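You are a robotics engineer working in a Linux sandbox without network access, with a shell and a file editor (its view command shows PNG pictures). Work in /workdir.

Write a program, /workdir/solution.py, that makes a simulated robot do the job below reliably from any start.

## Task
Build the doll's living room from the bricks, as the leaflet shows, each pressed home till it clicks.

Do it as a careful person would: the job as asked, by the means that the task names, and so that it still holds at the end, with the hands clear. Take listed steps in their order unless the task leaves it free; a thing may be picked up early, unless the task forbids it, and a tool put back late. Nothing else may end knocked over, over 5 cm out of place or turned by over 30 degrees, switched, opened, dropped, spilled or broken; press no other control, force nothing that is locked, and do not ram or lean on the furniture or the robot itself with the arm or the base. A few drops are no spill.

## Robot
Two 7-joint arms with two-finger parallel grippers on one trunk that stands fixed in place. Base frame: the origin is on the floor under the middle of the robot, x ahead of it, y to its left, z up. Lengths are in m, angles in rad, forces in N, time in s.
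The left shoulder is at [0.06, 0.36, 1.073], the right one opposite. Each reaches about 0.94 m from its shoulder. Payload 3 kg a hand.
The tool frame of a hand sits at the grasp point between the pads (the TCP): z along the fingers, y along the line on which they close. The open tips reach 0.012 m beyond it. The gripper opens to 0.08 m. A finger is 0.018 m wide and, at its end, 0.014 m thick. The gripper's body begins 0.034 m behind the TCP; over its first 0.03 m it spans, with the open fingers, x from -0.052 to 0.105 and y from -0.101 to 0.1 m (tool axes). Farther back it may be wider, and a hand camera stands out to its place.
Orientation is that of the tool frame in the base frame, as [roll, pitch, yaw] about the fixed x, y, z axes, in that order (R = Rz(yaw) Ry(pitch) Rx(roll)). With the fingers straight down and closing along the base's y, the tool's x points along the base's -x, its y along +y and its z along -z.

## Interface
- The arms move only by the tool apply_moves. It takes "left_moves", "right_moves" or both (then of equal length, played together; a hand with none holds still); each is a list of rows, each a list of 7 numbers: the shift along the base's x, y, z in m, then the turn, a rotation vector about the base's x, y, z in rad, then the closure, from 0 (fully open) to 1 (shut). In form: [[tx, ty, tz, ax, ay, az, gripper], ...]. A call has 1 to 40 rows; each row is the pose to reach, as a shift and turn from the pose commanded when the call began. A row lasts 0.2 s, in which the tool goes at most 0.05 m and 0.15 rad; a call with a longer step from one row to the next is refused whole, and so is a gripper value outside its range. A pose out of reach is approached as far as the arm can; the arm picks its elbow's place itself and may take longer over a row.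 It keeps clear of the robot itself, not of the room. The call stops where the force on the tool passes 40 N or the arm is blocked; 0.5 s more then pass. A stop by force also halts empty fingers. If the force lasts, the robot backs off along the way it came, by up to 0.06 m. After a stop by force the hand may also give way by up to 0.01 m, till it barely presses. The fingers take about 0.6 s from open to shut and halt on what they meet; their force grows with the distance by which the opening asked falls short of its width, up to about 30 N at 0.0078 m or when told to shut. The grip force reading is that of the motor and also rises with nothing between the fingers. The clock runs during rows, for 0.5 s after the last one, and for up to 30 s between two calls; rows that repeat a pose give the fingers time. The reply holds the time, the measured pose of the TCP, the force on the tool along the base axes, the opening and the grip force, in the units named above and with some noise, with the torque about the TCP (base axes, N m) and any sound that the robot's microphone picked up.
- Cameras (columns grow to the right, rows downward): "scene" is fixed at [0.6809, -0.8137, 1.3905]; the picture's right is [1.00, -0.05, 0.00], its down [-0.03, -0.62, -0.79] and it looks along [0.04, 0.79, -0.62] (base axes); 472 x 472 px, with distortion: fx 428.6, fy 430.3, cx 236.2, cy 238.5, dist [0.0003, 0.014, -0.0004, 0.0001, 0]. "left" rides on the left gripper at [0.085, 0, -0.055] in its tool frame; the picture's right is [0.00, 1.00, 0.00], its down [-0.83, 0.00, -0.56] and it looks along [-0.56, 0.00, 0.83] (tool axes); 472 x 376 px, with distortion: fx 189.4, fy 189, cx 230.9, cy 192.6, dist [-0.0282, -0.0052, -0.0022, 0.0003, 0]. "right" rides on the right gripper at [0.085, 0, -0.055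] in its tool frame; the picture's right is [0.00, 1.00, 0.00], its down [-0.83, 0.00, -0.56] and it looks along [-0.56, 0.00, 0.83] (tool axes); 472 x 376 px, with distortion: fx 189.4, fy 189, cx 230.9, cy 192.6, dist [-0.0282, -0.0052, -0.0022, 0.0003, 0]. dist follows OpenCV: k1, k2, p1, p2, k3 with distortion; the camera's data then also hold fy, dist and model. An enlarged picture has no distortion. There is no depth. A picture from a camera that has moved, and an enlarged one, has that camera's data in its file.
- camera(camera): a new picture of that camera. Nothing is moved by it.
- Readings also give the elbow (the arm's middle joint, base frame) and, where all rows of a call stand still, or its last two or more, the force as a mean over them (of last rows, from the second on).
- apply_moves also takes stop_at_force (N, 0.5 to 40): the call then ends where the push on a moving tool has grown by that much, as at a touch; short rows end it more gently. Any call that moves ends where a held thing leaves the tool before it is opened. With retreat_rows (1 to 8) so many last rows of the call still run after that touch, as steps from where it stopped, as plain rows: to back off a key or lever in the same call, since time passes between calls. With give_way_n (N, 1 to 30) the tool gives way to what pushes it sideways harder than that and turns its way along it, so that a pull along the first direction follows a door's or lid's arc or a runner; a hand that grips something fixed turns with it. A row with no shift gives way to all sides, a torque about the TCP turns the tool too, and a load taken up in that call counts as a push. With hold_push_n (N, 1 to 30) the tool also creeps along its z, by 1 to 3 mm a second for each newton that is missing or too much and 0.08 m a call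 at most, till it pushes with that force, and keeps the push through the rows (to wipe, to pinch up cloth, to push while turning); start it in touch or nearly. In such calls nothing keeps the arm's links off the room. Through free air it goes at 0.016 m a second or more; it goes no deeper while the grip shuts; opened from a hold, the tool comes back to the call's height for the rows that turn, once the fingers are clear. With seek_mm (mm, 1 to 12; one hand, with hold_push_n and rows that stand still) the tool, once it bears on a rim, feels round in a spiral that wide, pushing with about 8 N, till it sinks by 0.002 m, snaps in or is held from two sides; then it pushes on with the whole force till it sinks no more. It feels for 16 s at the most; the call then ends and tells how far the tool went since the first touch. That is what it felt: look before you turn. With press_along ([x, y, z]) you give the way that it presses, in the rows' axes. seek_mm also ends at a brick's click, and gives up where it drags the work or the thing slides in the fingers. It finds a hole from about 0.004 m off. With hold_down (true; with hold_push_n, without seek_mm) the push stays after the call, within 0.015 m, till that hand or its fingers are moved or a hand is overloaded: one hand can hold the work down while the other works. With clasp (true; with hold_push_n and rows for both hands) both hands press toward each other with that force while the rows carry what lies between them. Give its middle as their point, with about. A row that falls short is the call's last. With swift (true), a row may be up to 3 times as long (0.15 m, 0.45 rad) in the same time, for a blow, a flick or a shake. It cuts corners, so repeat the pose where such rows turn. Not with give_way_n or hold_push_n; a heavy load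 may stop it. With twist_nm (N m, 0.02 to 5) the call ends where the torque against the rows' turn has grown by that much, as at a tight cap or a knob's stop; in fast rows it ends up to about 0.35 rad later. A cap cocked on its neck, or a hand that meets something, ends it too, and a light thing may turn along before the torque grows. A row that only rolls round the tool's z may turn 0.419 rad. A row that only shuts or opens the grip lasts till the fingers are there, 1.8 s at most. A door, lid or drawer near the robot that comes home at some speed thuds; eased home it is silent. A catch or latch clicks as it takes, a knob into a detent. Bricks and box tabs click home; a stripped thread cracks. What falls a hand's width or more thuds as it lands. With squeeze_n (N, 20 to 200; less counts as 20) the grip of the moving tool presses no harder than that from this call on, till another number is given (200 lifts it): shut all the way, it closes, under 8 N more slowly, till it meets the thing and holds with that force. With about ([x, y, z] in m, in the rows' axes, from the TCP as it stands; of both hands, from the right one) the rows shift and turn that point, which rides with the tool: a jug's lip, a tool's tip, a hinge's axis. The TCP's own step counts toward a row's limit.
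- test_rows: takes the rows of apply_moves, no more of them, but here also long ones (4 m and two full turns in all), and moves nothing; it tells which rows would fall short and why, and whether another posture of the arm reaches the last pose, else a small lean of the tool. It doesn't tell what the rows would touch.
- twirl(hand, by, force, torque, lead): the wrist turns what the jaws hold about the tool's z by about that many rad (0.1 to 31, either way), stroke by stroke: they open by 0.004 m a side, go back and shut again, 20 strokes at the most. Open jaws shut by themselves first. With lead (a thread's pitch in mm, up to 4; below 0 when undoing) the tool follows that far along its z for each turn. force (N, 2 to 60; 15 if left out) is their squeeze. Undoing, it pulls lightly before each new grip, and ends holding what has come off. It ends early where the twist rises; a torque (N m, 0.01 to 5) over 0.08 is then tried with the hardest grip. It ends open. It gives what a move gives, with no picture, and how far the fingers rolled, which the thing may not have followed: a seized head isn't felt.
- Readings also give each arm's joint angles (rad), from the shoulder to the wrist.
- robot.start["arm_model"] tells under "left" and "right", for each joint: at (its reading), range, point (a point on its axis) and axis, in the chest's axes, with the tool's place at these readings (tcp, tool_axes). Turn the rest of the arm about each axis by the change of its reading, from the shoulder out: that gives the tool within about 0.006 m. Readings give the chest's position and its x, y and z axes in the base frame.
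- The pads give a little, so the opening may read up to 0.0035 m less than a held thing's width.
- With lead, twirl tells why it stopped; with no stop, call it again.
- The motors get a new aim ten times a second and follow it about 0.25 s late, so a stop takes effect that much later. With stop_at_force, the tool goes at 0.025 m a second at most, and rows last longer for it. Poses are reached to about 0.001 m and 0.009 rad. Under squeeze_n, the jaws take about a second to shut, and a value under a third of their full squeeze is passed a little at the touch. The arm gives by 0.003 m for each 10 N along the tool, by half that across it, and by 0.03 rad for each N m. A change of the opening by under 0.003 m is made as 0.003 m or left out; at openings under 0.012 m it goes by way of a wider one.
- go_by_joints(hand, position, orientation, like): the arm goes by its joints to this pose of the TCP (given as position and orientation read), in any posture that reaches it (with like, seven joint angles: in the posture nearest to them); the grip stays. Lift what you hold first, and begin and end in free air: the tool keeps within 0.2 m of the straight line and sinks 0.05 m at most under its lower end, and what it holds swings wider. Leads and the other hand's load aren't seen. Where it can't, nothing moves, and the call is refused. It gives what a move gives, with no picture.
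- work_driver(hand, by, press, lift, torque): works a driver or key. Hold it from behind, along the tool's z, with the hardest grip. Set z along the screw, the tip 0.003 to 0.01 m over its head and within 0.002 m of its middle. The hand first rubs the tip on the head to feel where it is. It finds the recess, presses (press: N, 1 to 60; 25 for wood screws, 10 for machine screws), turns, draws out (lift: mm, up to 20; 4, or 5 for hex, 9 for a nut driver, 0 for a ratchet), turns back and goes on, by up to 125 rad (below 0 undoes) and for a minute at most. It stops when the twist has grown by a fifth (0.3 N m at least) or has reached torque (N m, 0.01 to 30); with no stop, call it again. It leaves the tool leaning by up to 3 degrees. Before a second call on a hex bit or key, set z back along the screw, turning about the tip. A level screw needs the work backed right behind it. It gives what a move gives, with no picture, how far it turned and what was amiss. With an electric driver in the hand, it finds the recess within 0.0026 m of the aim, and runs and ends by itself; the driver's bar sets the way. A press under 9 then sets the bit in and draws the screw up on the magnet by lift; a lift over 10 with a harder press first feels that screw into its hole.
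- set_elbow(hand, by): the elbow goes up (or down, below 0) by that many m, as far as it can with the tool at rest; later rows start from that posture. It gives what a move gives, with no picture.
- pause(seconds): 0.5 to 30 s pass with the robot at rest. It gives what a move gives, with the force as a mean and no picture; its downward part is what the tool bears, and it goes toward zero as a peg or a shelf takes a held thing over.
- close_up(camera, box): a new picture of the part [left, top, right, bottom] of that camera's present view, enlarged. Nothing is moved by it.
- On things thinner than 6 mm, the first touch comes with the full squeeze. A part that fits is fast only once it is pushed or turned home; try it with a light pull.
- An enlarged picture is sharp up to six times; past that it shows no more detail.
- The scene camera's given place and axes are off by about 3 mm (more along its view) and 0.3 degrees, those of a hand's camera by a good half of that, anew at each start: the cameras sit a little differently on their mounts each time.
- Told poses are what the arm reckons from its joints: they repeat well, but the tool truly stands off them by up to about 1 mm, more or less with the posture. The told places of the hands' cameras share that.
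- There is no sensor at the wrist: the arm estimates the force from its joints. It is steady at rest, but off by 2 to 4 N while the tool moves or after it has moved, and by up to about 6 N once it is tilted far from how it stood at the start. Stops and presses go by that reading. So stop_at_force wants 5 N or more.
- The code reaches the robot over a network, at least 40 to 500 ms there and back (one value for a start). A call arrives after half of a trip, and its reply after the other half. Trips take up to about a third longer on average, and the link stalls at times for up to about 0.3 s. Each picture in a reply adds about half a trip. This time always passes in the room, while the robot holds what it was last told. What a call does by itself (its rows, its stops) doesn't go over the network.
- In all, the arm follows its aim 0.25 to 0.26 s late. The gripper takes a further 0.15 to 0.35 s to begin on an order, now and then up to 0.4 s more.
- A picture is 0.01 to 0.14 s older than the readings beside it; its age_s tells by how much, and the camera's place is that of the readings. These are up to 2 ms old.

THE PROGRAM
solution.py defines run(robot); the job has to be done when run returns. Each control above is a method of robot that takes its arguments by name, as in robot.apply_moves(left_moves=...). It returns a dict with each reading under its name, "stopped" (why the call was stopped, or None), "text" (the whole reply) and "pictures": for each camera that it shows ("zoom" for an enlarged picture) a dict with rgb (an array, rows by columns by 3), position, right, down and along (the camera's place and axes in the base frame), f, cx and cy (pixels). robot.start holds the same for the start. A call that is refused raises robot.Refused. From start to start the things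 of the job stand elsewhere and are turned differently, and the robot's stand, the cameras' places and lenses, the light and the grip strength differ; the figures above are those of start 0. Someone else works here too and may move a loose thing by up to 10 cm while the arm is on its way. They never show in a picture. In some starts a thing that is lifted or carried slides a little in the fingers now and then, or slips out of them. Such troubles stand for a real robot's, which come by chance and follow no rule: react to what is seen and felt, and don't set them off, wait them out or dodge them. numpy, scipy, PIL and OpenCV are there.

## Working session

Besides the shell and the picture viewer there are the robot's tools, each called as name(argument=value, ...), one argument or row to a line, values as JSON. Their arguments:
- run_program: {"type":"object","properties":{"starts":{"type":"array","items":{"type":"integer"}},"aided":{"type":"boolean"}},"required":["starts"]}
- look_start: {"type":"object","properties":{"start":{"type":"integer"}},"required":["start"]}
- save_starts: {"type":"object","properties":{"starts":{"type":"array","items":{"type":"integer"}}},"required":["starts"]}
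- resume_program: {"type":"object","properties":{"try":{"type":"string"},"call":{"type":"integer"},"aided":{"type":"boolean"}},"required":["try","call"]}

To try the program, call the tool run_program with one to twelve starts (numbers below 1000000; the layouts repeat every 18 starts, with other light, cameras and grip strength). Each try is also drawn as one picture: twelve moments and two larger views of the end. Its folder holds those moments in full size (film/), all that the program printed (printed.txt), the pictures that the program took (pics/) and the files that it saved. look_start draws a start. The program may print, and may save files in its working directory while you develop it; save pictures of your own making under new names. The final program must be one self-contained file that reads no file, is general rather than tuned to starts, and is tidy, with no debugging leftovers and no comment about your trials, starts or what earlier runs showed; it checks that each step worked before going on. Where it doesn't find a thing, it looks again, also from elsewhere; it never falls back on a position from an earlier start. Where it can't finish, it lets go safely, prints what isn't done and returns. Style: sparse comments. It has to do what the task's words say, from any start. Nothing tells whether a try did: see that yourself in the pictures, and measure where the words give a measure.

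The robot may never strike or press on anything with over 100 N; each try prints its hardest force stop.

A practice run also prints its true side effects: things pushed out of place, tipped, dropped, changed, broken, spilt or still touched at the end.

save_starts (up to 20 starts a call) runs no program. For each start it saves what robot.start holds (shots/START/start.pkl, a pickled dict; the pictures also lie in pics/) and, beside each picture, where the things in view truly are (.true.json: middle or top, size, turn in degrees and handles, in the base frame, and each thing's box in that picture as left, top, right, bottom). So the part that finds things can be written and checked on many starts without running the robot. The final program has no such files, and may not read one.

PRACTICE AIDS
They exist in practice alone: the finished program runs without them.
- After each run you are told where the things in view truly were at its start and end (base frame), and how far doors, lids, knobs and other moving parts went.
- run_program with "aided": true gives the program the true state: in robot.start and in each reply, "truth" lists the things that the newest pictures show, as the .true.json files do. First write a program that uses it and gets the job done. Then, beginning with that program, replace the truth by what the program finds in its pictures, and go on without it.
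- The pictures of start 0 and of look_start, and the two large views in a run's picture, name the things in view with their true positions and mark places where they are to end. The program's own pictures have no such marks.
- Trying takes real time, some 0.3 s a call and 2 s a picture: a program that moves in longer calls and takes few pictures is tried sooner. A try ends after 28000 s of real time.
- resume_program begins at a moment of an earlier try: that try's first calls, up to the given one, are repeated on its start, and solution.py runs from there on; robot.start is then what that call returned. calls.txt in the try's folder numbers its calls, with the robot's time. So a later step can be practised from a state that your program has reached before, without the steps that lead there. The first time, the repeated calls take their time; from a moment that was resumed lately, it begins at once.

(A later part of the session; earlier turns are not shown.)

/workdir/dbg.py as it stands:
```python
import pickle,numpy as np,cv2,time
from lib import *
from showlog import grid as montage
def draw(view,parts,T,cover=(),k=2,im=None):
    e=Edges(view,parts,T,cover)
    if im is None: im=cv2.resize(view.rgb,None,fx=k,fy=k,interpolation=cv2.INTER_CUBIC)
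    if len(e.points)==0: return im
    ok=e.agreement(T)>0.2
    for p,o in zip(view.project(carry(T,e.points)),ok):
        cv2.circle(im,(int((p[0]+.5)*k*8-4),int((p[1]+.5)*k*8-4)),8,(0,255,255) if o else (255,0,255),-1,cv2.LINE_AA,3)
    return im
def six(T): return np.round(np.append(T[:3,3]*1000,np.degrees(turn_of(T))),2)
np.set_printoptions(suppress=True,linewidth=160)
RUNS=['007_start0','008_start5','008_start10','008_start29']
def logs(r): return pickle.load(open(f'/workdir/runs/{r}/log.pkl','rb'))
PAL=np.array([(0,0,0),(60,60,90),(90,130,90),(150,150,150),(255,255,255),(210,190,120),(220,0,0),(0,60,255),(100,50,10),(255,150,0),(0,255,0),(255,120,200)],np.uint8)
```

```bash
cd /workdir && cat src/10_geometry.py src/40_hand.py
```

```text
"""Builds the doll's living room from loose bricks on the studded base plate."""
import contextlib
import functools
import itertools
from collections import namedtuple

import cv2
import numpy as np
from scipy import ndimage
from scipy.optimize import least_squares
from scipy.spatial.distance import cdist
from scipy.spatial.transform import Rotation

PITCH = 0.016
BRICK, FLAT = 0.0192, 0.0064
STUD_H, STUD_R, HOLE_R = 0.0042, 0.0046, 0.00283
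WALL, PLAY, BEVEL = 0.003, 0.0002, 0.0004

Kind = namedtuple("Kind", "name colour nx ny height studs round")
BASE = Kind("base plate", "beige", 8, 12, FLAT, True, False)
SEAT = Kind("red 2x3 brick", "red", 3, 2, BRICK, True, False)
BACK = Kind("red 1x4 brick", "red", 1, 4, BRICK, True, False)
BLUE_TILE = Kind("blue tile", "blue", 2, 2, FLAT, False, False)
WHITE_TILE = Kind("white tile", "white", 2, 2, FLAT, False, False)
LEG = Kind("white 2x2 brick", "white", 2, 2, BRICK, True, False)
POT = Kind("brown 2x2 brick", "brown", 2, 2, BRICK, True, False)
TOP = Kind("orange 2x6 plate", "orange", 2, 6, FLAT, True, False)
STEM = Kind("green round brick", "green", 2, 2, BRICK, True, True)
FLOWER = Kind("pink round plate", "pink", 2, 2, FLAT, True, True)
LOOSE_KINDS = (SEAT, BACK, BLUE_TILE, WHITE_TILE, LEG, POT, TOP, STEM, FLOWER)

# The leaflet: step, piece, its first row (from the front), its first column (from the left), bricks under it.
LEAFLET = (
    (2, SEAT, 5, 4, 0), (2, SEAT, 5, 6, 0),
    (3, SEAT, 5, 8, 0), (3, SEAT, 5, 2, 0),
    (4, SEAT, 5, 0, 0), (4, SEAT, 5, 10, 0),
    (5, WHITE_TILE, 5, 4, 1), (5, WHITE_TILE, 5, 6, 1), (5, BLUE_TILE, 5, 8, 1), (5, BLUE_TILE, 5, 2, 1),
    (6, BACK, 7, 6, 1), (6, BACK, 7, 2, 1),
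    (7, SEAT, 5, 0, 1), (7, SEAT, 5, 10, 1),
    (8, POT, 0, 10, 0), (8, LEG, 1, 6, 0), (8, LEG, 1, 2, 0),
    (9, TOP, 1, 2, 1), (9, STEM, 0, 10, 1),
    (10, FLOWER, 0, 10, 2),
)


def pose(position=(0, 0, 0), turn=(0, 0, 0)):
    T = np.eye(4)
    T[:3, :3] = Rotation.from_rotvec(turn).as_matrix()
    T[:3, 3] = position
    return T


def level(position, yaw=0.0):
    return pose(position, (0, 0, yaw))


def inverse(T):
    return np.linalg.inv(T)


def carry(T, points):
    return np.asarray(points, float) @ T[:3, :3].T + T[:3, 3]


def shifted(T, by):
    return pose(by) @ T


def turn_of(T):
    return Rotation.from_matrix(T[:3, :3]).as_rotvec()


def yaw_of(T):
    return np.arctan2(T[1, 0] - T[0, 1], T[0, 0] + T[1, 1])


def tilt_of(T):
    return np.arccos(np.clip(T[2, 2], -1, 1))


def apart(A, B):
    return np.linalg.norm(A[:2, 3] - B[:2, 3])


def wrap(angle, period=2 * np.pi):
    return (angle + period / 2) % period - period / 2


def alike(a, b):
    """Whether two kinds can be mistaken for each other from afar."""
    return (a.colour, a.nx, a.ny) == (b.colour, b.nx, b.ny)


def alone(kind):
    return [(kind, np.eye(4))]


def half_size(kind):
    return np.array([kind.nx, kind.ny]) * PITCH / 2 - PLAY


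def full_height(kind):
    return kind.height + STUD_H * kind.studs


def stud_centres(kind):
    if not kind.studs:
        return np.zeros((0, 2))
    grid = itertools.product(np.arange(kind.nx) - (kind.nx - 1) / 2, np.arange(kind.ny) - (kind.ny - 1) / 2)
    return PITCH * np.array(list(grid))


def underside_rings(kind):
    """Centre and radius of the rim, pins or tubes that show from below."""
    if kind.round:
        return [(np.zeros(2), half_size(kind)[0] - WALL)]
    centres = stud_centres(kind._replace(nx=max(kind.nx - 1, 1), ny=kind.ny - 1, studs=True))
    return list(itertools.product(centres, (0.0031,) if kind.nx == 1 else (0.0047, 0.0065)))


def circle(n):
    a = (np.arange(n) + 0.5) * 2 * np.pi / n
    return np.stack([np.cos(a), np.sin(a)], 1)


def at_height(xy, z):
    return np.column_stack([xy, np.broadcast_to(z, len(xy))])


def outline(kind):
    if kind.round:
        return circle(24) * half_size(kind)
    return half_size(kind) * [[1, 1], [-1, 1], [-1, -1], [1, -1]]


def hull_points(kind):
    rims = (stud_centres(kind)[:, None] + STUD_R * circle(8)).reshape(-1, 2)
    return np.vstack([at_height(outline(kind), 0), at_height(outline(kind), kind.height),
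                      at_height(rims, full_height(kind))])


# A solid is an upright box, or a cylinder of radius half[0], standing on the origin of its frame.
Solid = namedtuple("Solid", "frame half height round")


def solids_of(kind, T, studs=True):
    found = [Solid(T, half_size(kind), kind.height, kind.round)]
    for x, y in stud_centres(kind) if studs else ():
        frame = T.copy()
        frame[:3, 3] = carry(T, (x, y, kind.height))
        found.append(Solid(frame, np.array([STUD_R, STUD_R]), STUD_H, True))
    return found


def hidden(points, eye, solids, shrink=0.0002):
    """Which points lie inside or behind one of the solids."""
    out = np.zeros(len(points), bool)
    for solid in solids:
        R, origin = solid.frame[:3, :3], solid.frame[:3, 3]
        e = (eye - origin) @ R
        d = (points - eye) @ R
        d[np.abs(d) < 1e-9] = 1e-9
        high = np.append(solid.half - shrink, solid.height - shrink)
        low = np.append(-high[:2], -shrink)
        t0, t1 = (low - e) / d, (high - e) / d
        enter, leave = np.minimum(t0, t1).max(1), np.maximum(t0, t1).min(1)
        if solid.round:
            a, b = (d[:, :2] ** 2).sum(1), d[:, :2] @ e[:2]
            root = np.sqrt(np.maximum(b * b - a * (e[:2] @ e[:2] - high[0] ** 2), 0))
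            enter, leave = np.maximum(enter, (-b - root) / a), np.minimum(leave, (-b + root) / a)
        out |= (enter < leave) & (enter < 1) & (leave > 0)
    return out




TIP = 0.012
FULL_GAP = 0.08
LENS_AT = (0.085, 0, -0.055)
GIVE_UP, GIVE_OUT = 0.00064, 0.00013
DOWN = pose(turn=(0, np.pi, 0))


class Setback(Exception):
    """A step went wrong and has to be tried anew."""


def hand_solids(tool, gap):
    """The fingers and the underside of the gripper's body."""
    fingers = [Solid(tool @ pose((0, side * (gap + inner + outer) / 2, z)), np.array([half, (outer - inner) / 2]), length, False)
               for side in (-1, 1) for inner, outer, z, length, half in
               ((0.0003, 0.014, -0.007, 0.019, 0.009), (0.008, 0.022, -0.02, 0.015, 0.01), (0.014, 0.03, -0.04, 0.022, 0.011))]
    return fingers + [Solid(tool @ pose((-0.01, 0, -0.064)), np.array([0.04, 0.1]), 0.03, False)]


def hand_points(tool, gap):
    faces = [carry(s.frame, at_height(grid(s.half, 0.005), s.height)) for s in hand_solids(tool, gap)[:-1]]
    body = grid((0.0785, 0.101), 0.008) + [0.0265, 0]
    return np.vstack(faces + [carry(tool, at_height(body, -0.034)), carry(tool, at_height(body[::3], -0.064))])


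def distances(points, solids):
    """How near each point comes to the solids when it is brought straight down to where it is."""
    least = np.ones(len(points))
    for solid in solids:
        p = (points - solid.frame[:3, 3]) @ solid.frame[:3, :3]
        beside = np.linalg.norm(p[:, :2], axis=1) - solid.half[0] if solid.round else (np.abs(p[:, :2]) - solid.half).max(1)
        least = np.minimum(least, np.maximum(beside, p[:, 2] - solid.height))
    return least


def clearance(points, solids):
    return distances(points, solids).min()


def upright(position, heading):
    return level(position, heading) @ DOWN


def raised(T, height):
    return shifted(T, (0, 0, max(height - T[2, 3], 0)))


class Ear:
    """Counts the pieces that are fast: one more for each click, one less for each pop."""

    def __init__(self):
        self.fast = 0

    def listen(self, reply):
        heard = " ".join(line for line in reply["text"].splitlines() if line.startswith("heard"))
        self.fast += heard.count("click") - heard.count("pop")


class Hand:
    """One arm with its gripper and camera."""

    def __init__(self, robot, name, ear):
        self.robot, self.name, self.ear = robot, name, ear
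        self.side = 1 if name == "left" else -1
        self.shoulder = np.array(robot.start["chest position"]) + [0.06, 0.36 * self.side, 0]
        self.skew = np.zeros(3)
        self.read(robot.start)
        self.aim, self.gap = self.pose, FULL_GAP
        self.lens = View(robot.start["pictures"][name])
        self.mount = pose(LENS_AT, turn_of(inverse(self.pose) @ self.lens.told))
        self.fix, self.lift = np.eye(4), 0.0
        self.balance = mat_colour(self.lens)
        self.load = None

    def read(self, reply):
        self.ear.listen(reply)
        turn = Rotation.from_euler("xyz", reply[self.name + "_orientation"]).as_rotvec()
        self.pose = pose(reply[self.name + "_position"] + self.skew, turn)
        self.force = np.array(reply[self.name + "_contact_force"])
        self.opening = reply[self.name + "_opening"]

    def here(self):
        """The measured place with the turn last asked for; chasing the measured turn makes the wrist hunt."""
        astray = np.linalg.norm(turn_of(self.pose @ inverse(self.aim))) > 0.02
        return pose(self.pose[:3, 3], turn_of(self.pose if astray else self.aim))

    def mid_heading(self, T):
        """The heading at which the last joint is in the middle of its range."""
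        x, y = T[:2, 3] - self.shoulder[:2]
        return np.arctan2(y, x) - self.side * np.pi / 4

    def heading(self, T):
        return self.mid_heading(T) + wrap(yaw_of(T @ DOWN) - self.mid_heading(T))

    def slack(self, T):
        """How much farther the arm could stretch at this pose."""
        along = T[:3, 2]
        out = T[:3, 3] - 0.207 * along - self.shoulder
        across = out - (out @ along) * along
        return 0.707 - np.linalg.norm(out - 0.088 * across / np.linalg.norm(across))

    def reaches(self, T):
        return self.slack(T) > 0 and abs(self.heading(T) - self.mid_heading(T)) < 2.75

    def within_reach(self, T):
        back = np.append(self.shoulder[:2] - T[:2, 3], 0)
        return shifted(T, back / np.linalg.norm(back) * max(-1.1 * self.slack(T), 0))

    def path(self, goal, step):
        ends = np.array([[*T[:3, 3], self.heading(T), *turn_of(level((0, 0, 0), -self.heading(T)) @ T @ DOWN)]
                         for T in (self.aim, goal)])
        way = ends[1] - ends[0]
        need = max(np.linalg.norm(way[:3]) / step, (abs(way[3]) + np.linalg.norm(way[4:])) / 0.14)
        count = int(need) + (3 if need > 1 else 1)
        pace = np.minimum(np.minimum(np.arange(count), np.arange(count)[::-1]) + 1, 2.5)
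        return [level(q[:3], q[3]) @ pose(turn=q[4:]) @ DOWN for q in ends[0] + np.outer(pace.cumsum() / pace.sum(), way)]

    def play(self, poses, **options):
        rows = [[*(T[:3, 3] - self.aim[:3, 3]), *turn_of(T @ inverse(self.aim)), 1 - self.gap / FULL_GAP] for T in poses]
        reply = self.robot.apply_moves(**{self.name + "_moves": np.array(rows).tolist()}, **options)
        self.read(reply)
        self.aim = self.pose if reply["stopped"] else poses[-1]
        return reply["stopped"]

    def move(self, goal, step=0.04, **options):
        """Goes straight to goal; false if a touch that was asked for ended the move."""
        poses, stopped = self.path(goal, step), None
        while poses and not stopped:
            stopped, poses = self.play(poses[:20], **options), poses[20:]
        self.aim = self.here()
        if stopped and not ("stop_at_force" in options and "asked" in stopped):
            raise Setback(stopped)
        return not stopped

    def rise(self, height):
        if self.pose[2, 3] < height - 0.005:
            self.move(raised(self.aim, height), 0.02)

    def travel(self, goal, height):
        """Goes to goal, keeping at least this high on the way across."""
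        self.rise(height)
        above = raised(goal, height)
        if min(map(self.slack, self.path(above, 0.04))) < min(self.slack(self.aim), self.slack(above), 0) - 0.003:
            for T in (self.aim, above):
                self.move(self.within_reach(upright(T[:3, 3], self.heading(T))))
        self.move(above)
        if apart(self.pose, above) > 0.02:
            raise Setback("the arm falls short")
        if goal[2, 3] < height - 0.003:
            self.move(goal, 0.02)

    def feel(self, goal):
        """Goes slowly toward goal; true if something was touched before."""
        return not self.move(goal, 0.005, stop_at_force=7)

    def nudge(self, shift, yaw=0.0, step=0.002):
        self.move(level(self.aim[:3, 3] + shift, yaw) @ pose(turn=turn_of(self.aim)), step)

    def set_gap(self, gap):
        self.gap = min(gap, FULL_GAP)
        self.play([self.aim] * 3)
        self.aim = self.here()

    def press(self, lead, most):
        """Goes down by lead, pushes harder and harder till it clicks, and eases off; true if the push made it sink."""
        fast, rest, start = self.ear.fast, self.force[2], self.aim
        out = start[:2, 3] - self.shoulder[:2]
        give = np.append(GIVE_OUT * out / np.linalg.norm(out), GIVE_UP)
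        stopped = lead > 0 and self.play(self.path(shifted(start, (0, 0, -lead)), 0.002))
        touch = self.pose[2, 3]
        while not stopped and self.ear.fast == fast and start[2, 3] - self.aim[2, 3] < 0.04:
            missing = most - (self.force[2] - rest)
            if missing < 2:
                break
            stopped = self.play(self.path(shifted(self.aim, -min(missing, 8) * give), 0.002))
        sank = touch - self.pose[2, 3] > 0.0006
        if not stopped:
            self.move(self.here(), 0.004)
        return sank

    def seek(self):
        """Feels round for the studs with the held piece; true if it has found them."""
        before = self.pose[2, 3]
        stopped = self.play([self.aim] * 3, seek_mm=2.5, hold_push_n=18, press_along=[0, 0, -1])
        self.aim = self.pose
        return before - self.pose[2, 3] > 0.0008 or "sank" in (stopped or "")

    def look(self, point=None, half=0.06):
        """A picture, enlarged to this half width around point if one is given."""
        if point is None:
            reply = self.robot.camera(camera=self.name)
        else:
            seen = carry(self.lens.told @ inverse(self.pose @ self.mount), point)
            size = self.lens.size * min(half / self.lens.pixel_size(seen) / self.lens.size[0], 0.5)
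            middle = np.clip(self.lens.project(seen), size, self.lens.size - size)
            reply = self.robot.close_up(camera=self.name, box=[int(v) for v in (*(middle - size), *(middle + size))])
        self.ear.listen(reply)
        view = View(reply["pictures"][self.name if point is None else "zoom"], self.fix, self.lift)
        tool = view.told @ inverse(self.mount)
        self.skew = self.skew + tool[:3, 3] - self.pose[:3, 3]
        self.pose = tool
        self.aim = self.here()
        return view

    def adjust(self, fix, lift):
        self.fix, self.lift = fix, self.lift + lift
        self.skew = self.skew + (0, 0, lift)
        self.pose, self.aim = (shifted(T, (0, 0, lift)) for T in (self.pose, self.aim))

    def cover(self):
        return hand_solids(self.pose, self.opening)
```

```bash
cd /workdir && cat src/50_scene.py src/35_stray.py
```

```text
TABLE_GUESS = 0.75
LOOK_OUTS = ((0.72, 0.26), (0.7, 0.08), (0.72, 0.44), (0.56, 0.26), (0.8, 0.3))
ON_MAT = (0.01, 0.01, 0.001, 0.003, 0.003, 0.3)
FREE = (0.01, 0.01, 0.01, 0.02, 0.02, 0.1)
BESIDE = (0.003, 0.003, 0.0003, 0.02, 0.02, 0.02)
IN_GRIP = (0.002, 0.002, 0.0015, 0.004, 0.004, 0.05)
SLID = (0.002, 0.01, 0.01, 0.3, 0.01, 0.05)


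def near(piece, others, within):
    return any(apart(piece.T, other.T) < within for other in others)


def block(kind, T):
    return Solid(T, half_size(kind), full_height(kind), kind.round)


class Scene:
    """What is known of the mat, the model on its plate and the loose pieces."""

    def __init__(self):
        self.floor = TABLE_GUESS
        self.plate = None
        self.parts = alone(BASE)
        self.loose = []
        self.strays = []
        self.mat = np.zeros((0, 2))

    def on_floor(self, T):
        return level((*T[:2, 3], self.floor), yaw_of(T))

    def top(self):
        heights = [frame[2, 3] + full_height(kind) for kind, frame in self.parts]
        return self.floor + max(BRICK + STUD_H, *heights) + 0.04 * bool(self.strays)

    def known(self):
        return [Piece(kind, self.plate @ frame) for kind, frame in self.parts] + self.loose

    def built(self, plate=None):
        return [block(kind, (self.plate if plate is None else plate) @ frame) for kind, frame in self.parts]

    def topmost(self):
        """The built pieces whose middle nothing stands on."""
        solids = self.built(np.eye(4))
        return [(kind, frame) for kind, frame in self.parts[1:]
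                if clearance(carry(frame, [(0, 0, full_height(kind) + 0.001)]), solids) > 0]

    def lying(self, but=None):
        return [block(piece.kind, piece.T) for piece in self.loose if piece is not but]

    def forget(self, kind, T):
        self.loose = [piece for piece in self.loose if piece.kind != kind or apart(piece.T, T) > 0.014]

    def inset(self, xy):
        """How far a point lies inside the mat's edge."""
        return cv2.pointPolygonTest(self.mat.astype(np.float32), (float(xy[0]), float(xy[1])), True)

    def over_plate(self, T):
        return (np.abs((inverse(self.plate) @ T)[:2, 3]) < half_size(BASE) + 0.008).all()

    def cover(self, hand):
        return hand.cover() + (solids_of(hand.load.kind, hand.pose @ hand.load.T) if hand.load else [])

    def colours(self, hand, view):
        return seen_colours(view, hand.balance, self.cover(hand))

    def plan(self, hand, view):
        return Plan(view, *self.colours(hand, view), self.floor, self.mat if len(self.mat) else None)

    def track_plate(self, hand, view, guess, sigma=ON_MAT, shift=0.007, yaw=0.05, least=0.5):
        """Finds the plate near guess; false if the picture's edges or colours don't bear that out."""
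        rise = 0.004 * (sigma is FREE)
        T, score = fit(view, self.parts, self.on_floor(guess), sigma, (shift, shift, rise), yaw, cover=self.cover(hand))
        if score < least or colour_misfit(view, self.colours(hand, view)[0], self.parts, T) > 0.02:
            return False
        self.plate = T
        return True

    def spot_plate(self, hand, view):
        """Finds the plate anywhere in a wide picture."""
        plan = self.plan(hand, view)
        if self.plate is None:
            guess = plan.bare_plate()
            if guess is None:
                return False
            self.floor = guess[2, 3]
            if self.track_plate(hand, view, guess, FREE):
                self.floor = self.plate[2, 3]
            return self.plate is not None
        guess, share = plan.model(self.parts)
        return share > 0.3 and self.track_plate(hand, view, guess, FREE)

    def see_plate(self, hand, view):
        return (self.plate is not None and self.track_plate(hand, view, self.plate)) or self.spot_plate(hand, view)

    def align(self, hand, view):
        """Corrects a picture's place so that the plate, if it shows, lies where it is known to be."""
        known = self.plate
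        if self.track_plate(hand, view, known):
            view.frame, self.plate = known @ inverse(self.plate) @ view.frame, known

    def identify(self, hand, view, piece):
        """The piece as its edges show it, and how well they do."""
        kinds, tries = [kind for kind in LOOSE_KINDS if alike(kind, piece.kind)], []
        for kind in kinds:
            ray = view.eye - carry(piece.T, (0, 0, piece.kind.height))
            guess = self.on_floor(shifted(piece.T, ray * (kind.height - piece.kind.height) / ray[2]))
            yaw = np.pi / 4 if kind.nx == kind.ny else 0.3
            T, score = fit(view, alone(kind), guess, ON_MAT, (0.012, 0.012, 0), yaw, cover=hand.cover())
            if len(kinds) > 1 and not kind.studs:
                score *= blankness(view, kind, T) ** 2
            if not kind.studs:
                overturned = T @ pose((0, 0, FLAT), (np.pi, 0, 0))
                score *= fit(view, alone(kind), overturned, ON_MAT, cover=hand.cover())[1] < 0.8
            tries.append((Piece(kind, T), score))
        return max(tries, key=lambda t: t[1])

    def scan(self, hand, view):
        """Brings the list of loose pieces up to date from a wide picture; returns those seen sharply."""
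        plan = self.plan(hand, view)
        plan.erase(self.parts, self.plate)
        sharp, vague, kept = [], [], []
        astray = {stray.kind.colour for stray in self.strays}
        for coarse in plan.pieces():
            new = not near(coarse, self.loose, 0.015)
            if new and coarse.kind.colour in astray:
                continue
            piece, score = self.identify(hand, view, coarse)
            likely = self.inset(coarse.T[:2, 3]) > 0 and not self.over_plate(coarse.T)
            if score > (0.6 if likely else 0.75):
                sharp.append(piece)
            elif likely and not (new and astray):
                vague.append(piece if score > 0.4 else coarse)
        for old in self.loose:
            if near(old, sharp, 0.02):
                continue
            if near(old, vague, 0.03) or near(old, self.strays, 0.15) or not plan.sees(old.T[:2, 3], np.linalg.norm(half_size(old.kind)) + 0.015):
                kept.append(old)
            else:
                piece, score = self.identify(hand, view, old)
                sharp += [piece] * int(score > 0.65 and not near(piece, sharp, 0.02))
        self.loose = sharp + kept + [piece for piece in vague if not near(piece, kept, 0.03)]
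        return sharp

    def widen_mat(self, hand, view):
        seen = Plan(view, *self.colours(hand, view), self.floor).mat_outline()
        if len(seen):
            self.mat = cv2.convexHull(np.vstack([self.mat, seen]).astype(np.float32))[:, 0].astype(float)

    def see_shift(self, hand, piece):
        """How far beside its known place a piece in any pose shows from here."""
        view, place = hand.look(piece.T[:3, 3], 0.1), pose(piece.T[:3, 3])
        T, score = fit(view, [(piece.kind, inverse(place) @ piece.T)], place, BESIDE, (0.003, 0.003, 0), cover=hand.cover() + self.built())
        return (T - place)[:3, 3] * (score > 0.6)

    def see_load(self, hand, view):
        """Measures how the held piece sits in the fingers; false if it isn't seen there."""
        kind = hand.load.kind
        cover = hand.cover() + self.built()
        guess = hand.pose @ hand.load.T
        T, score = fit(view, alone(kind), guess, SLID, (0.001, 0.003, 0.002), 0.02, cover=cover)
        if score < 0.75:
            wide = fit(view, alone(kind), guess, SLID, (0.001, 0.012, 0.01), roll=0.45, cover=cover)
            T, score = max((T, score), wide, key=lambda t: t[1])
        moved = inverse(guess) @ T
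        if abs(turn_of(moved)[0]) < 0.03:
            # One picture tells distance poorly, so unless the piece has slid what was known counts too.
            start, slid = pose(T[:3, 3], turn_of(guess)), np.linalg.norm(moved[:3, 3]) > 0.003
            T, score = fit(view, alone(kind), start, IN_GRIP, cover=cover, prior=start if slid else guess)
        if score < 0.55:
            return False
        hand.load = hand.load._replace(T=inverse(hand.pose) @ T)
        return True

    def unseen_parts(self, hand, view):
        """The built pieces that should show in this picture and don't."""
        edges = Edges(view, self.parts, self.plate, hand.cover())
        found, due = (np.bincount(edges.owners, w, len(self.parts)) for w in (edges.agreement(self.plate), edges.weights))
        return [kind for (kind, _), a, b in zip(self.parts, found, due) if b > 20 and a < 0.35 * b]

    def see_seat(self, hand, kind, frame):
        """The pose, relative to its seat, of a piece that has been let go there; None if it isn't seen."""
        seat = self.plate @ frame
        view = hand.look(carry(seat, (0, 0, kind.height / 2)), 0.075)
        T, score = fit(view, self.parts, self.on_floor(self.plate), ON_MAT, (0.005, 0.005, 0), 0.04,
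                       cover=hand.cover() + solids_of(kind, seat))
        if score < 0.7:
            raise Setback("the base plate is not seen plainly")
        self.plate, seat = T, T @ frame
        cover = hand.cover() + self.built()
        T, score = fit(view, alone(kind), seat, (0.002, 0.002, 0.004, 0.05, 0.05, 0.05), (0.006, 0.006, 0.005), 0.05, cover=cover)
        return inverse(seat) @ T if score > 0.62 else None


VOXEL = 0.002
HUNT_RADIUS = 0.06
EDGE_WEIGHT = 8
ASKEW = (0.0015, 0.0015, 0.0015, 0.04, 0.04, 0.04)
Sight = namedtuple("Sight", "view cover gain shown ridges")


def skin(kind, step):
    """Points spread over a piece's faces, and for each its outward normal times the area that it stands for."""
    half = np.append(half_size(kind), kind.height / 2)
    counts = np.ceil(2 * half / step).astype(int)
    cells = (np.argwhere(np.ones(counts)) + 0.5) / counts * 2 - 1
    points, normals = [], []
    for axis, side in itertools.product(range(3), (-1, 1)):
        face = cells[cells[:, axis] == cells[0, axis]]
        face[:, axis] = side
        normal = np.tile(np.eye(3)[axis] * side * 4 * half.prod() / half[axis] / len(face), (len(face), 1))
        if kind.round:
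            face[:, :2] *= np.sqrt(1 - face[:, 1::-1] ** 2 / 2)
            normal = (normal if axis == 2 else face * (1, 1, 0) * np.abs(normal).max()) * np.pi / 4
        points.append(face * half + (0, 0, half[2]))
        normals.append(normal)
    return np.vstack(points), np.vstack(normals)


def wires(kind):
    """Points along a piece's edges and stud holes, their tangents, and the normals of the two faces that meet there."""
    up, rows = np.array([0, 0, 1.0]), []
    corners = at_height(outline(kind), 0)
    sides = np.roll(corners, -1, 0) - corners
    lengths = np.linalg.norm(sides, axis=1)
    normals = np.cross(sides, up) / lengths[:, None]
    for i, (corner, side) in enumerate(zip(corners, sides)):
        count = max(int(lengths[i] / 0.005), 1)
        for share, top in itertools.product((np.arange(count) + 0.5) / count, (0, 1)):
            rows.append((corner + share * side + top * kind.height * up, side / lengths[i], normals[i], (2 * top - 1) * up))
            if not (top or kind.round):
                rows.append((corner + share * side - WALL * normals[i], side / lengths[i], -up, -up))
        for height in () if kind.round else np.arange(0.003, kind.height, 0.005):
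            rows.append((corner + height * up, up, normals[i], normals[i - 1]))
    rings = [(centre, HOLE_R, full_height(kind), up) for centre in stud_centres(kind)]
    for centre, radius, height, normal in rings + [(*ring, 0, -up) for ring in underside_rings(kind)]:
        for out in at_height(circle(max(int(radius / 0.0008), 6)), 0):
            rows.append((np.append(centre, height) + radius * out, np.cross(up, out), normal, normal))
    return np.array(rows).transpose(1, 0, 2)


class Hunt:
    """Looks around a place for a piece in any pose, by its edges and by colour that the known things don't account for.

    A guess is a row of x, y, height over first touch, and a rotation vector, for the piece's middle.
    """

    def __init__(self, kind, place, known, floor):
        self.kind, self.known, self.floor = kind, known, floor
        self.place, self.middle = np.array([*place[:2], floor]), np.array([0, 0, kind.height / 2])
        self.solids = [solid for part in known for solid in solids_of(*part, studs=False) if apart(solid.frame, pose(place)) < 0.25]
        reach = HUNT_RADIUS + np.linalg.norm(half_size(kind)) + 0.005
        self.origin = self.place - (reach, reach, 0)
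        self.shape = np.ceil(np.array([2 * reach, 2 * reach, 0.1]) / VOXEL).astype(int)
        self.ground = np.zeros(self.shape[:2])
        for other, T in known:
            layer = np.zeros(self.ground.shape, np.uint8)
            paint(layer, ((carry(T, at_height(outline(other), 0)) - self.origin) / VOXEL - 0.5)[:, 1::-1], 1)
            height = T[2, 3] - floor + other.height + 0.7 * STUD_H * other.studs
            self.ground = np.maximum(self.ground, height * cv2.erode(layer, np.ones((3, 3))))
        points, normals = skin(kind, 0.006)
        self.skin, self.normals = points - self.middle, normals / (np.linalg.norm(normals, axis=1).sum() / 4)
        points, self.tangents, *self.faces = wires(kind)
        self.wire = points - self.middle
        self.sights = []

    def add(self, view, plan, cover):
        voxels = self.origin + VOXEL * (np.argwhere(np.ones(self.shape)) + 0.5)
        gain = cv2.GaussianBlur(plan.surprise(self.kind.colour, self.known), (0, 0), 1.2)
        gain = sample(gain, plan.cast(voxels).reshape(self.shape[0], -1, 2)).ravel()
        shown = ~hidden(voxels, view.eye, self.solids, 0.002)
        ridges = np.array([cv2.GaussianBlur(ridge, (0, 0), 1.3) for ridge in view.ridges])
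        self.sights.append(Sight(view, cover + self.solids, gain * shown, shown, ridges))

    def voxel(self, points):
        cells = np.moveaxis(((points - self.origin) / VOXEL).astype(int), -1, 0)
        return np.ravel_multi_index(cells, self.shape, mode="clip")

    def weigh(self, guesses, by_edges=True):
        """For each guess the piece's middle, how well the colours suit it, and how well the edges do."""
        R = Rotation.from_rotvec(guesses[:, 3:]).as_matrix()
        turned = R.transpose(0, 2, 1)
        wire = self.wire @ turned + at_height(guesses[:, :2], 0)[:, None]
        points = self.skin @ turned + at_height(guesses[:, :2], 0)[:, None]
        touch = [(self.ground.flat[self.voxel(p) // self.shape[2]] - p[..., 2]).max(1) for p in (wire, points)]
        lift = at_height(np.zeros((len(R), 2)), self.floor + np.maximum(*touch) + guesses[:, 2])
        middles, wire = at_height(guesses[:, :2], lift[:, 2]), wire + lift[:, None]
        faces_at, wire_at, tangents = self.voxel(points + lift[:, None]), self.voxel(wire), self.tangents @ turned
        colour, edges = np.zeros((2, len(R)))
        for view, _, gain, shown, ridges in self.sights:
            toward = view.eye - middles
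            toward = np.einsum("ni,nij->nj", toward / np.linalg.norm(toward, axis=1, keepdims=True), R)
            colour += (np.maximum(toward @ self.normals.T, 0) * gain[faces_at]).sum(1)
            if by_edges:
                uv = view.project(wire)
                along = view.project(wire + 1e-4 * tangents) - uv
                way = np.round(np.arctan2(-along[..., 0], along[..., 1]) * 8 / np.pi).astype(int) % 8
                uv = np.clip(np.round(uv).astype(int), 0, view.size - 1)
                seen = shown[wire_at] & (np.maximum(*(toward @ face.T for face in self.faces)) > 0.1)
                edges += ((ridges[way, uv[..., 1], uv[..., 0]] - 0.06) * seen).mean(1)
        return middles, colour / len(self.sights), edges / len(self.sights)

    def climb(self, guesses, sizes, edge_weight, random):
        """Improves each guess by random steps of these sizes."""
        for size in sizes:
            steps = size * random.normal(size=(10, len(guesses), 6)) * (0.005, 0.005, 0.003, 0.15, 0.15, 0.25)
            steps *= random.random(steps.shape) < 0.6
            steps[0] = 0
            tries = np.tile(guesses, (10, 1))
            steps = steps.reshape(tries.shape)
            tries[:, 3:] = (Rotation.from_rotvec(steps[:, 3:]) * Rotation.from_rotvec(tries[:, 3:])).as_rotvec()
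            tries[:, :3] += steps[:, :3]
            tries[:, 2] = np.clip(tries[:, 2], -0.003, 0.03)
            _, colour, edges = self.weigh(tries, edge_weight > 0)
            guesses = tries[(colour + edge_weight * edges).reshape(10, -1).argmax(0) * len(guesses) + np.arange(len(guesses))]
        return guesses

    def candidates(self):
        """The few likeliest poses, each with how well the colours suit it."""
        random, found = np.random.default_rng(0), []

        def scatter(centres, radius, count, face):
            xy = centres[random.integers(len(centres), size=count), :2] + random.uniform(-radius, radius, (count, 2))
            tilts = random.normal(size=(count, 3)) * (0.4, 0.4, 0) * random.integers(2, size=(count, 1))
            turns = Rotation.from_rotvec(tilts) * Rotation.from_euler("z", random.uniform(0, 2 * np.pi, (count, 1))) * face
            return np.column_stack([xy, np.maximum(random.uniform(-0.06, 0.025, count), 0), turns.as_rotvec()])

        def best(guesses, count, edge_weight):
            _, colour, edges = self.weigh(guesses, edge_weight > 0)
            return guesses[np.argsort(-colour - edge_weight * edges)[:count]]

        for face in Rotation.from_rotvec(np.pi / 2 * np.array([(0, 0, 0), (1, 0, 0), (0, 1, 0), (2, 0, 0)])):
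            rough = self.climb(best(scatter(self.place[None], HUNT_RADIUS, 4000, face), 20, 0), np.geomspace(1, 0.3, 8), 0, random)
            guesses = np.vstack([rough, best(scatter(rough, 0.005, 4000, face), 25, EDGE_WEIGHT)])
            found.append(self.climb(guesses, np.geomspace(0.9, 0.08, 22), EDGE_WEIGHT, random))
        found = best(np.vstack(found), 60, EDGE_WEIGHT)
        distinct, hull = [], hull_points(self.kind)
        for guess, middle, colour, _ in zip(found, *self.weigh(found)):
            T = pose(middle, guess[3:]) @ pose(-self.middle)
            if all(cdist(carry(T, hull), carry(other, hull)).min(1).max() > 0.004 for other, _ in distinct):
                distinct.append((T, colour))
        return distinct[:6]

    def find(self):
        """The pose that the pictures bear out best, the share of its edges seen, and how much new colour it explains."""
        tries = []
        for T, colour in self.candidates():
            steps, seen, due = [], 0, 0
            for view, cover, *_ in self.sights:
                found, score = fit(view, alone(self.kind), T, ASKEW, (0.002, 0.002, 0), 0.03, cover=cover)
                length = Edges(view, alone(self.kind), found, cover).weights.sum() * view.pixel_size(T[:3, 3])
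                seen, due = seen + score * length, due + length
                steps.append(np.append((inverse(T) @ found)[:3, 3], turn_of(inverse(T) @ found)))
            step = np.mean(steps, 0)
            merit = (seen - 0.45 * due) / (len(self.sights) * 2 * half_size(self.kind).sum()) + 0.5 * colour
            tries.append((merit, T @ pose(step[:3], step[3:]), seen / max(due, 1e-9), colour))
        return max(tries, key=lambda t: t[0])[1:]
```

```bash
cd /workdir && ls runs | tail -14; grep -c "INJECTED missed" runs/021_*/log.txt; grep -h -A12 "INJECTED missed" runs/021_*/log.txt | cut -c1-170 | head -70; cat hs.py; cat rp.py; cat t20.py
```

```text
020_start205
020_start207
021_start400
021_start401
021_start402
021_start403
021_start404
021_start405
021_start406
021_start407
021_start408
021_start409
021_start410
021_start411
runs/021_start400/log.txt:1
runs/021_start401/log.txt:0
runs/021_start402/log.txt:1
runs/021_start403/log.txt:0
runs/021_start404/log.txt:0
runs/021_start405/log.txt:1
runs/021_start406/log.txt:0
runs/021_start407/log.txt:0
runs/021_start408/log.txt:0
runs/021_start409/log.txt:0
runs/021_start410/log.txt:1
runs/021_start411/log.txt:0
1537.9 #786 INJECTED missed click
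1537.9 #786 reopen 
1537.9 #786 add ======== 16 white 2x2 brick [-32.00 48.00 6.40 | 0.00 0.00 0.00]
1537.9 #786 make_fast 
1537.9 #787   close_up {'camera': 'left', 'box': [119, 128, 342, 306]} 
1537.9 #787     fit see_seat base plate [-0.06 0.08 0.13 | 0.13 -0.07 -0.04] 0.88
1537.9 #787     fit see_seat white 2x2 brick [-0.06 0.57 0.57 | 0.12 0.17 -0.51] 0.97
1537.9 #787     see_seat => [-0.06 0.57 0.57 | 0.12 0.17 -0.51]
1543.8 #788   mv l 3 [0. 0. 0.] [-0. -0.  0.] -> [0.7215, 0.0375, 0.8031] F [0.8, 1.2, -1.1] o 0.0 28.4  
1544.7 #789   mv l 1 [-0.2 -0.5 -7.6] [ 0.1 -0.   0.2] -> [0.7217, 0.0377, 0.7948] F [0.3, 0.1, -0.1] o 0.0 28.9  
1544.7 #789 press (0.004, 34)
1546.5 #790   mv l 5 [ 0.  0. -4.] [-0.  0. -0.] -> [0.7221, 0.0368, 0.7915] F [-1.4, 1.5, -1.0] o 0.0 28.2  
1548.2 #791   mv l 5 [-0.9  0.5 -5.1] [-0.  0. -0.] -> [0.7209, 0.0376, 0.7881] F [-0.3, 2.6, 2.6] o 0.0 28.8  
--
 133.7 #68 INJECTED missed click
 133.7 #68 reopen 
 133.7 #68 add ======== 0 red 2x3 brick [40.00 16.00 6.40 | 0.00 0.00 0.00]
 133.7 #68 make_fast 
 133.7 #69   close_up {'camera': 'left', 'box': [118, 126, 342, 305]} 
 133.7 #69     fit see_seat base plate [0.02 0.02 0.10 | 0.04 0.05 0.00] 0.97
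 133.7 #69     fit see_seat red 2x3 brick [0.13 -0.19 -0.12 | -0.13 -0.07 0.07] 0.96
 133.7 #69     see_seat => [0.13 -0.19 -0.12 | -0.13 -0.07 0.07]
 137.8 #70   mv l 3 [0. 0. 0.] [ 0.  0. -0.] -> [0.7176, -0.0018, 0.8025] F [-0.4, -1.0, -0.4] o 0.0 20.3  
 138.6 #71   mv l 1 [-0.4  0.9 -7.8] [ 0.  -0.   0.1] -> [0.7167, -0.0002, 0.7952] F [0.4, -1.5, 1.3] o 0.0 20.4  
 138.6 #71 press (0.004, 34)
 140.2 #72   mv l 5 [ 0.  0. -4.] [-0. -0. -0.] -> [0.7167, -0.0003, 0.7912] F [0.4, -1.8, 2.6] o 0.0 19.9  
 141.8 #73   mv l 5 [-0.9  0.5 -5.1] [-0. -0.  0.] -> [0.7165, -0.0002, 0.7874] F [-1.0, -0.6, 5.9] o 0.0 20.4  
--
1216.3 #560 INJECTED missed click
1216.3 #560 reopen 
1216.3 #560 add ======== 9 blue tile [32.00 48.00 25.60 | 0.00 0.00 0.00]
1216.3 #560 make_fast 
1216.3 #561   close_up {'camera': 'left', 'box': [119, 128, 341, 305]} 
1216.3 #561     fit see_seat base plate [-0.01 0.08 -0.03 | 0.06 0.09 -0.00] 0.92
1216.3 #561     fit see_seat blue tile [0.19 -0.13 -0.00 | -0.53 0.24 0.09] 0.98
1216.3 #561     see_seat => [0.19 -0.13 -0.00 | -0.53 0.24 0.09]
1220.1 #562   mv l 3 [0. 0. 0.] [-0. -0.  0.] -> [0.7117, 0.042, 0.8159] F [-0.2, -1.4, -0.8] o 0.0 26.6  
1221.8 #563   mv l 4 [ -0.9  -0.2 -19.4] [0. 0. 0.] -> [0.7101, 0.0412, 0.7965] F [0.2, -2.8, 1.0] o 0.0 27.1  
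1221.8 #563 press (0.004, 34)
1223.7 #564   mv l 5 [ 0.  0. -4.] [-0.  0.  0.] -> [0.7105, 0.0414, 0.7923] F [0.3, -2.6, -0.9] o 0.0 26.5  
1225.6 #565   mv l 5 [-0.9  0.5 -5.1] [-0.  0.  0.] -> [0.7105, 0.042, 0.79] F [0.3, -0.3, 1.7] o 0.0 26.2  
--
1281.2 #655 INJECTED missed click
1281.2 #655 reopen 
1281.2 #655 add ======== 13 red 2x3 brick [40.00 -80.00 25.60 | 0.00 0.00 0.00]
1281.2 #655 make_fast 
1281.2 #656   close_up {'camera': 'right', 'box': [118, 127, 343, 306]} 
1281.2 #656     fit see_seat base plate [-0.05 -0.02 0.21 | -0.08 0.00 0.00] 0.96
1281.2 #656     fit see_seat red 2x3 brick [-0.01 -0.30 -0.18 | -0.14 0.15 0.02] 0.97
1281.2 #656     see_seat => [-0.01 -0.30 -0.18 | -0.14 0.15 0.02]
1285.7 #657   mv r 3 [0. 0. 0.] [ 0. -0.  0.] -> [0.7318, -0.0513, 0.8218] F [0.9, -1.0, -2.0] o 0.0 17.5  
1286.6 #658   mv r 1 [ 0.5 -0.3 -7.1] [-0.   0.1 -0.1] -> [0.7328, -0.0518, 0.8152] F [0.9, -1.9, -2.4] o 0.0 17.4  
1286.6 #658 press (0.004, 34)
1288.4 #659   mv r 5 [ 0.  0. -4.] [ 0. -0. -0.] -> [0.7326, -0.0518, 0.8108] F [0.8, 0.2, -0.8] o 0.0 17.7  
1290.2 #660   mv r 5 [-0.9 -0.4 -5.1] [ 0. -0. -0.] -> [0.732, -0.0518, 0.8072] F [1.1, 0.3, 0.7] o 0.0 17.5  
from hunt import *
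import re
def hunts(run): return pickle.load(open(f'/workdir/runs/{run}/hunts.pkl','rb'))
def story(run):
    out=[]
    for l in open(f'/workdir/runs/{run}/log.txt'):
        m=re.match(r'\s*([\d.]+) #(\d+) (.*)',l)
        if not m: out.append(l.rstrip()); continue
        t,c,r=m.groups(); r=r.strip()
        if r.startswith('INJ'): out.append('#%s %s %s'%(c,cur,r[9:]))
        elif r.startswith('add ==='): cur=r[13:r.index('[')]
        elif r.startswith('hunt'): out[-1]+=' | #%s %s'%(c,re.sub(r'\.\d\d| \|.*\]','',r[5:r.index(']')+1])+r[r.index(']')+1:].replace('tilt ','/').replace('score ','s').replace('worth ','w'))
        elif r.startswith('any_grasp'): out[-1]+=' G('+' '.join(r.split()[2:13:2][:1]+r.split()[4:13:2])+')'
        elif r.startswith('SETBACK') and 'inject' not in r:
            if not out: out.append('')
            if r[11:] not in out[-1]: out[-1]+=' <<%s #%s>>'%(r[11:],c)
    return '\n'.join(out)
def sheet(run,name='v/a.png',only=None):
    ims=[]
    for h in hunts(run):
        if only and h['calls'][-1] not in only: continue
        kind=KIND[h['kind']]; T=h['found'][0]; row=[]
        for c in h['calls'][::2] if not only else h['calls']:
            sc,hd,v=at(run,c); sc.plate=at(run,h['calls'][0])[0].plate; sc.align(hd,v)
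            im=crop(v,draw(v,alone(kind),T,sc.built(),3),carry(T,(0,0,0.01)),3,0.06)
            row.append(cv2.resize(im,(220,220),interpolation=cv2.INTER_AREA))
        im=np.hstack(row); cv2.putText(im,'%d %.2f'%(h['calls'][-1],h['found'][1]),(3,16),0,0.55,(255,255,0),1); ims.append(im)
    return ims
if __name__=='__main__':
    for r in sys.argv[1:]: print(r); print(story(r))
from dbg import *
import glob,u,sys
KIND={k.name:k for k in LOOSE_KINDS}
SEATS=[(BASE,np.eye(4))]+[(k,seat_of(k,*p)) for _,k,*p in LEAFLET]
def files(run): return [f for f in sorted(glob.glob(f'/workdir/runs/{run}/pics/*.png'),key=lambda f:int(f.split('/')[-1].split('_')[0])) if '/000_' not in f]
def states(run): return pickle.load(open(f'/workdir/runs/{run}/state.pkl','rb'))
def at(run,call):
    S=states(run); F=files(run); F=F[len(F)-len(S):]; i=[s['call'] for s in S].index(call); s=S[i]
    h=Hand.__new__(Hand); h.name=s['hand']; h.pose=s['pose']; h.opening=s['opening']; h.balance=s['balance']; h.fix=s['fix']
    h.load=s['load'] and Load(KIND[s['load'][0]],*s['load'][1:3])
    sc=Scene(); sc.floor=s['floor']; sc.plate=s['plate']; sc.mat=s['mat']; sc.parts=SEATS[:s['n']]; sc.loose=[Piece(KIND[p[0]],p[1]) for p in s['loose']]
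    return sc,h,View(u.load(F[i]),s['fix'],s.get('lift',0))
if __name__=='__main__':
    ims=[at(sys.argv[1],int(c))[2].rgb for c in sys.argv[2:]]
    montage(ims,'v/a.png',min(3,len(ims)),1 if len(ims)>2 else 1.5)
from dbg import *
import types
st=pickle.load(open('shots/0/start.pkl','rb'))
R=types.SimpleNamespace(start=st)
b=Builder(R)
for kind in (BLUE_TILE,SEAT,BACK,TOP,STEM,FLOWER,LEG):
    T=pose((0.75,0.2,0.75+full_height(kind)),(np.pi,0,0))@level((0,0,0),0.3)
    b.scene.plate=level((0.75,-0.2,0.75)); b.active=b.hands[0]
    t=time.time(); g=b.any_grasp(Piece(kind,T))
    held=inverse(g.tool)@T
    giver=b.hands[0]; giver.load=Load(kind,held,g.width); giver.opening=g.width
    giver.pose=pose((0.72,0,0.95),(-np.pi/2,0,0))@DOWN
    c=b.counter_grasp(b.hands[1],giver)
    print(kind.name,'w %.3f'%g.width,six(held),'|| w %.3f'%c.width,six(inverse(c.piece.T)@c.tool@DOWN),np.degrees(b.hands[1].heading(c.tool)).round(),'%.1f s'%(time.time()-t))
```

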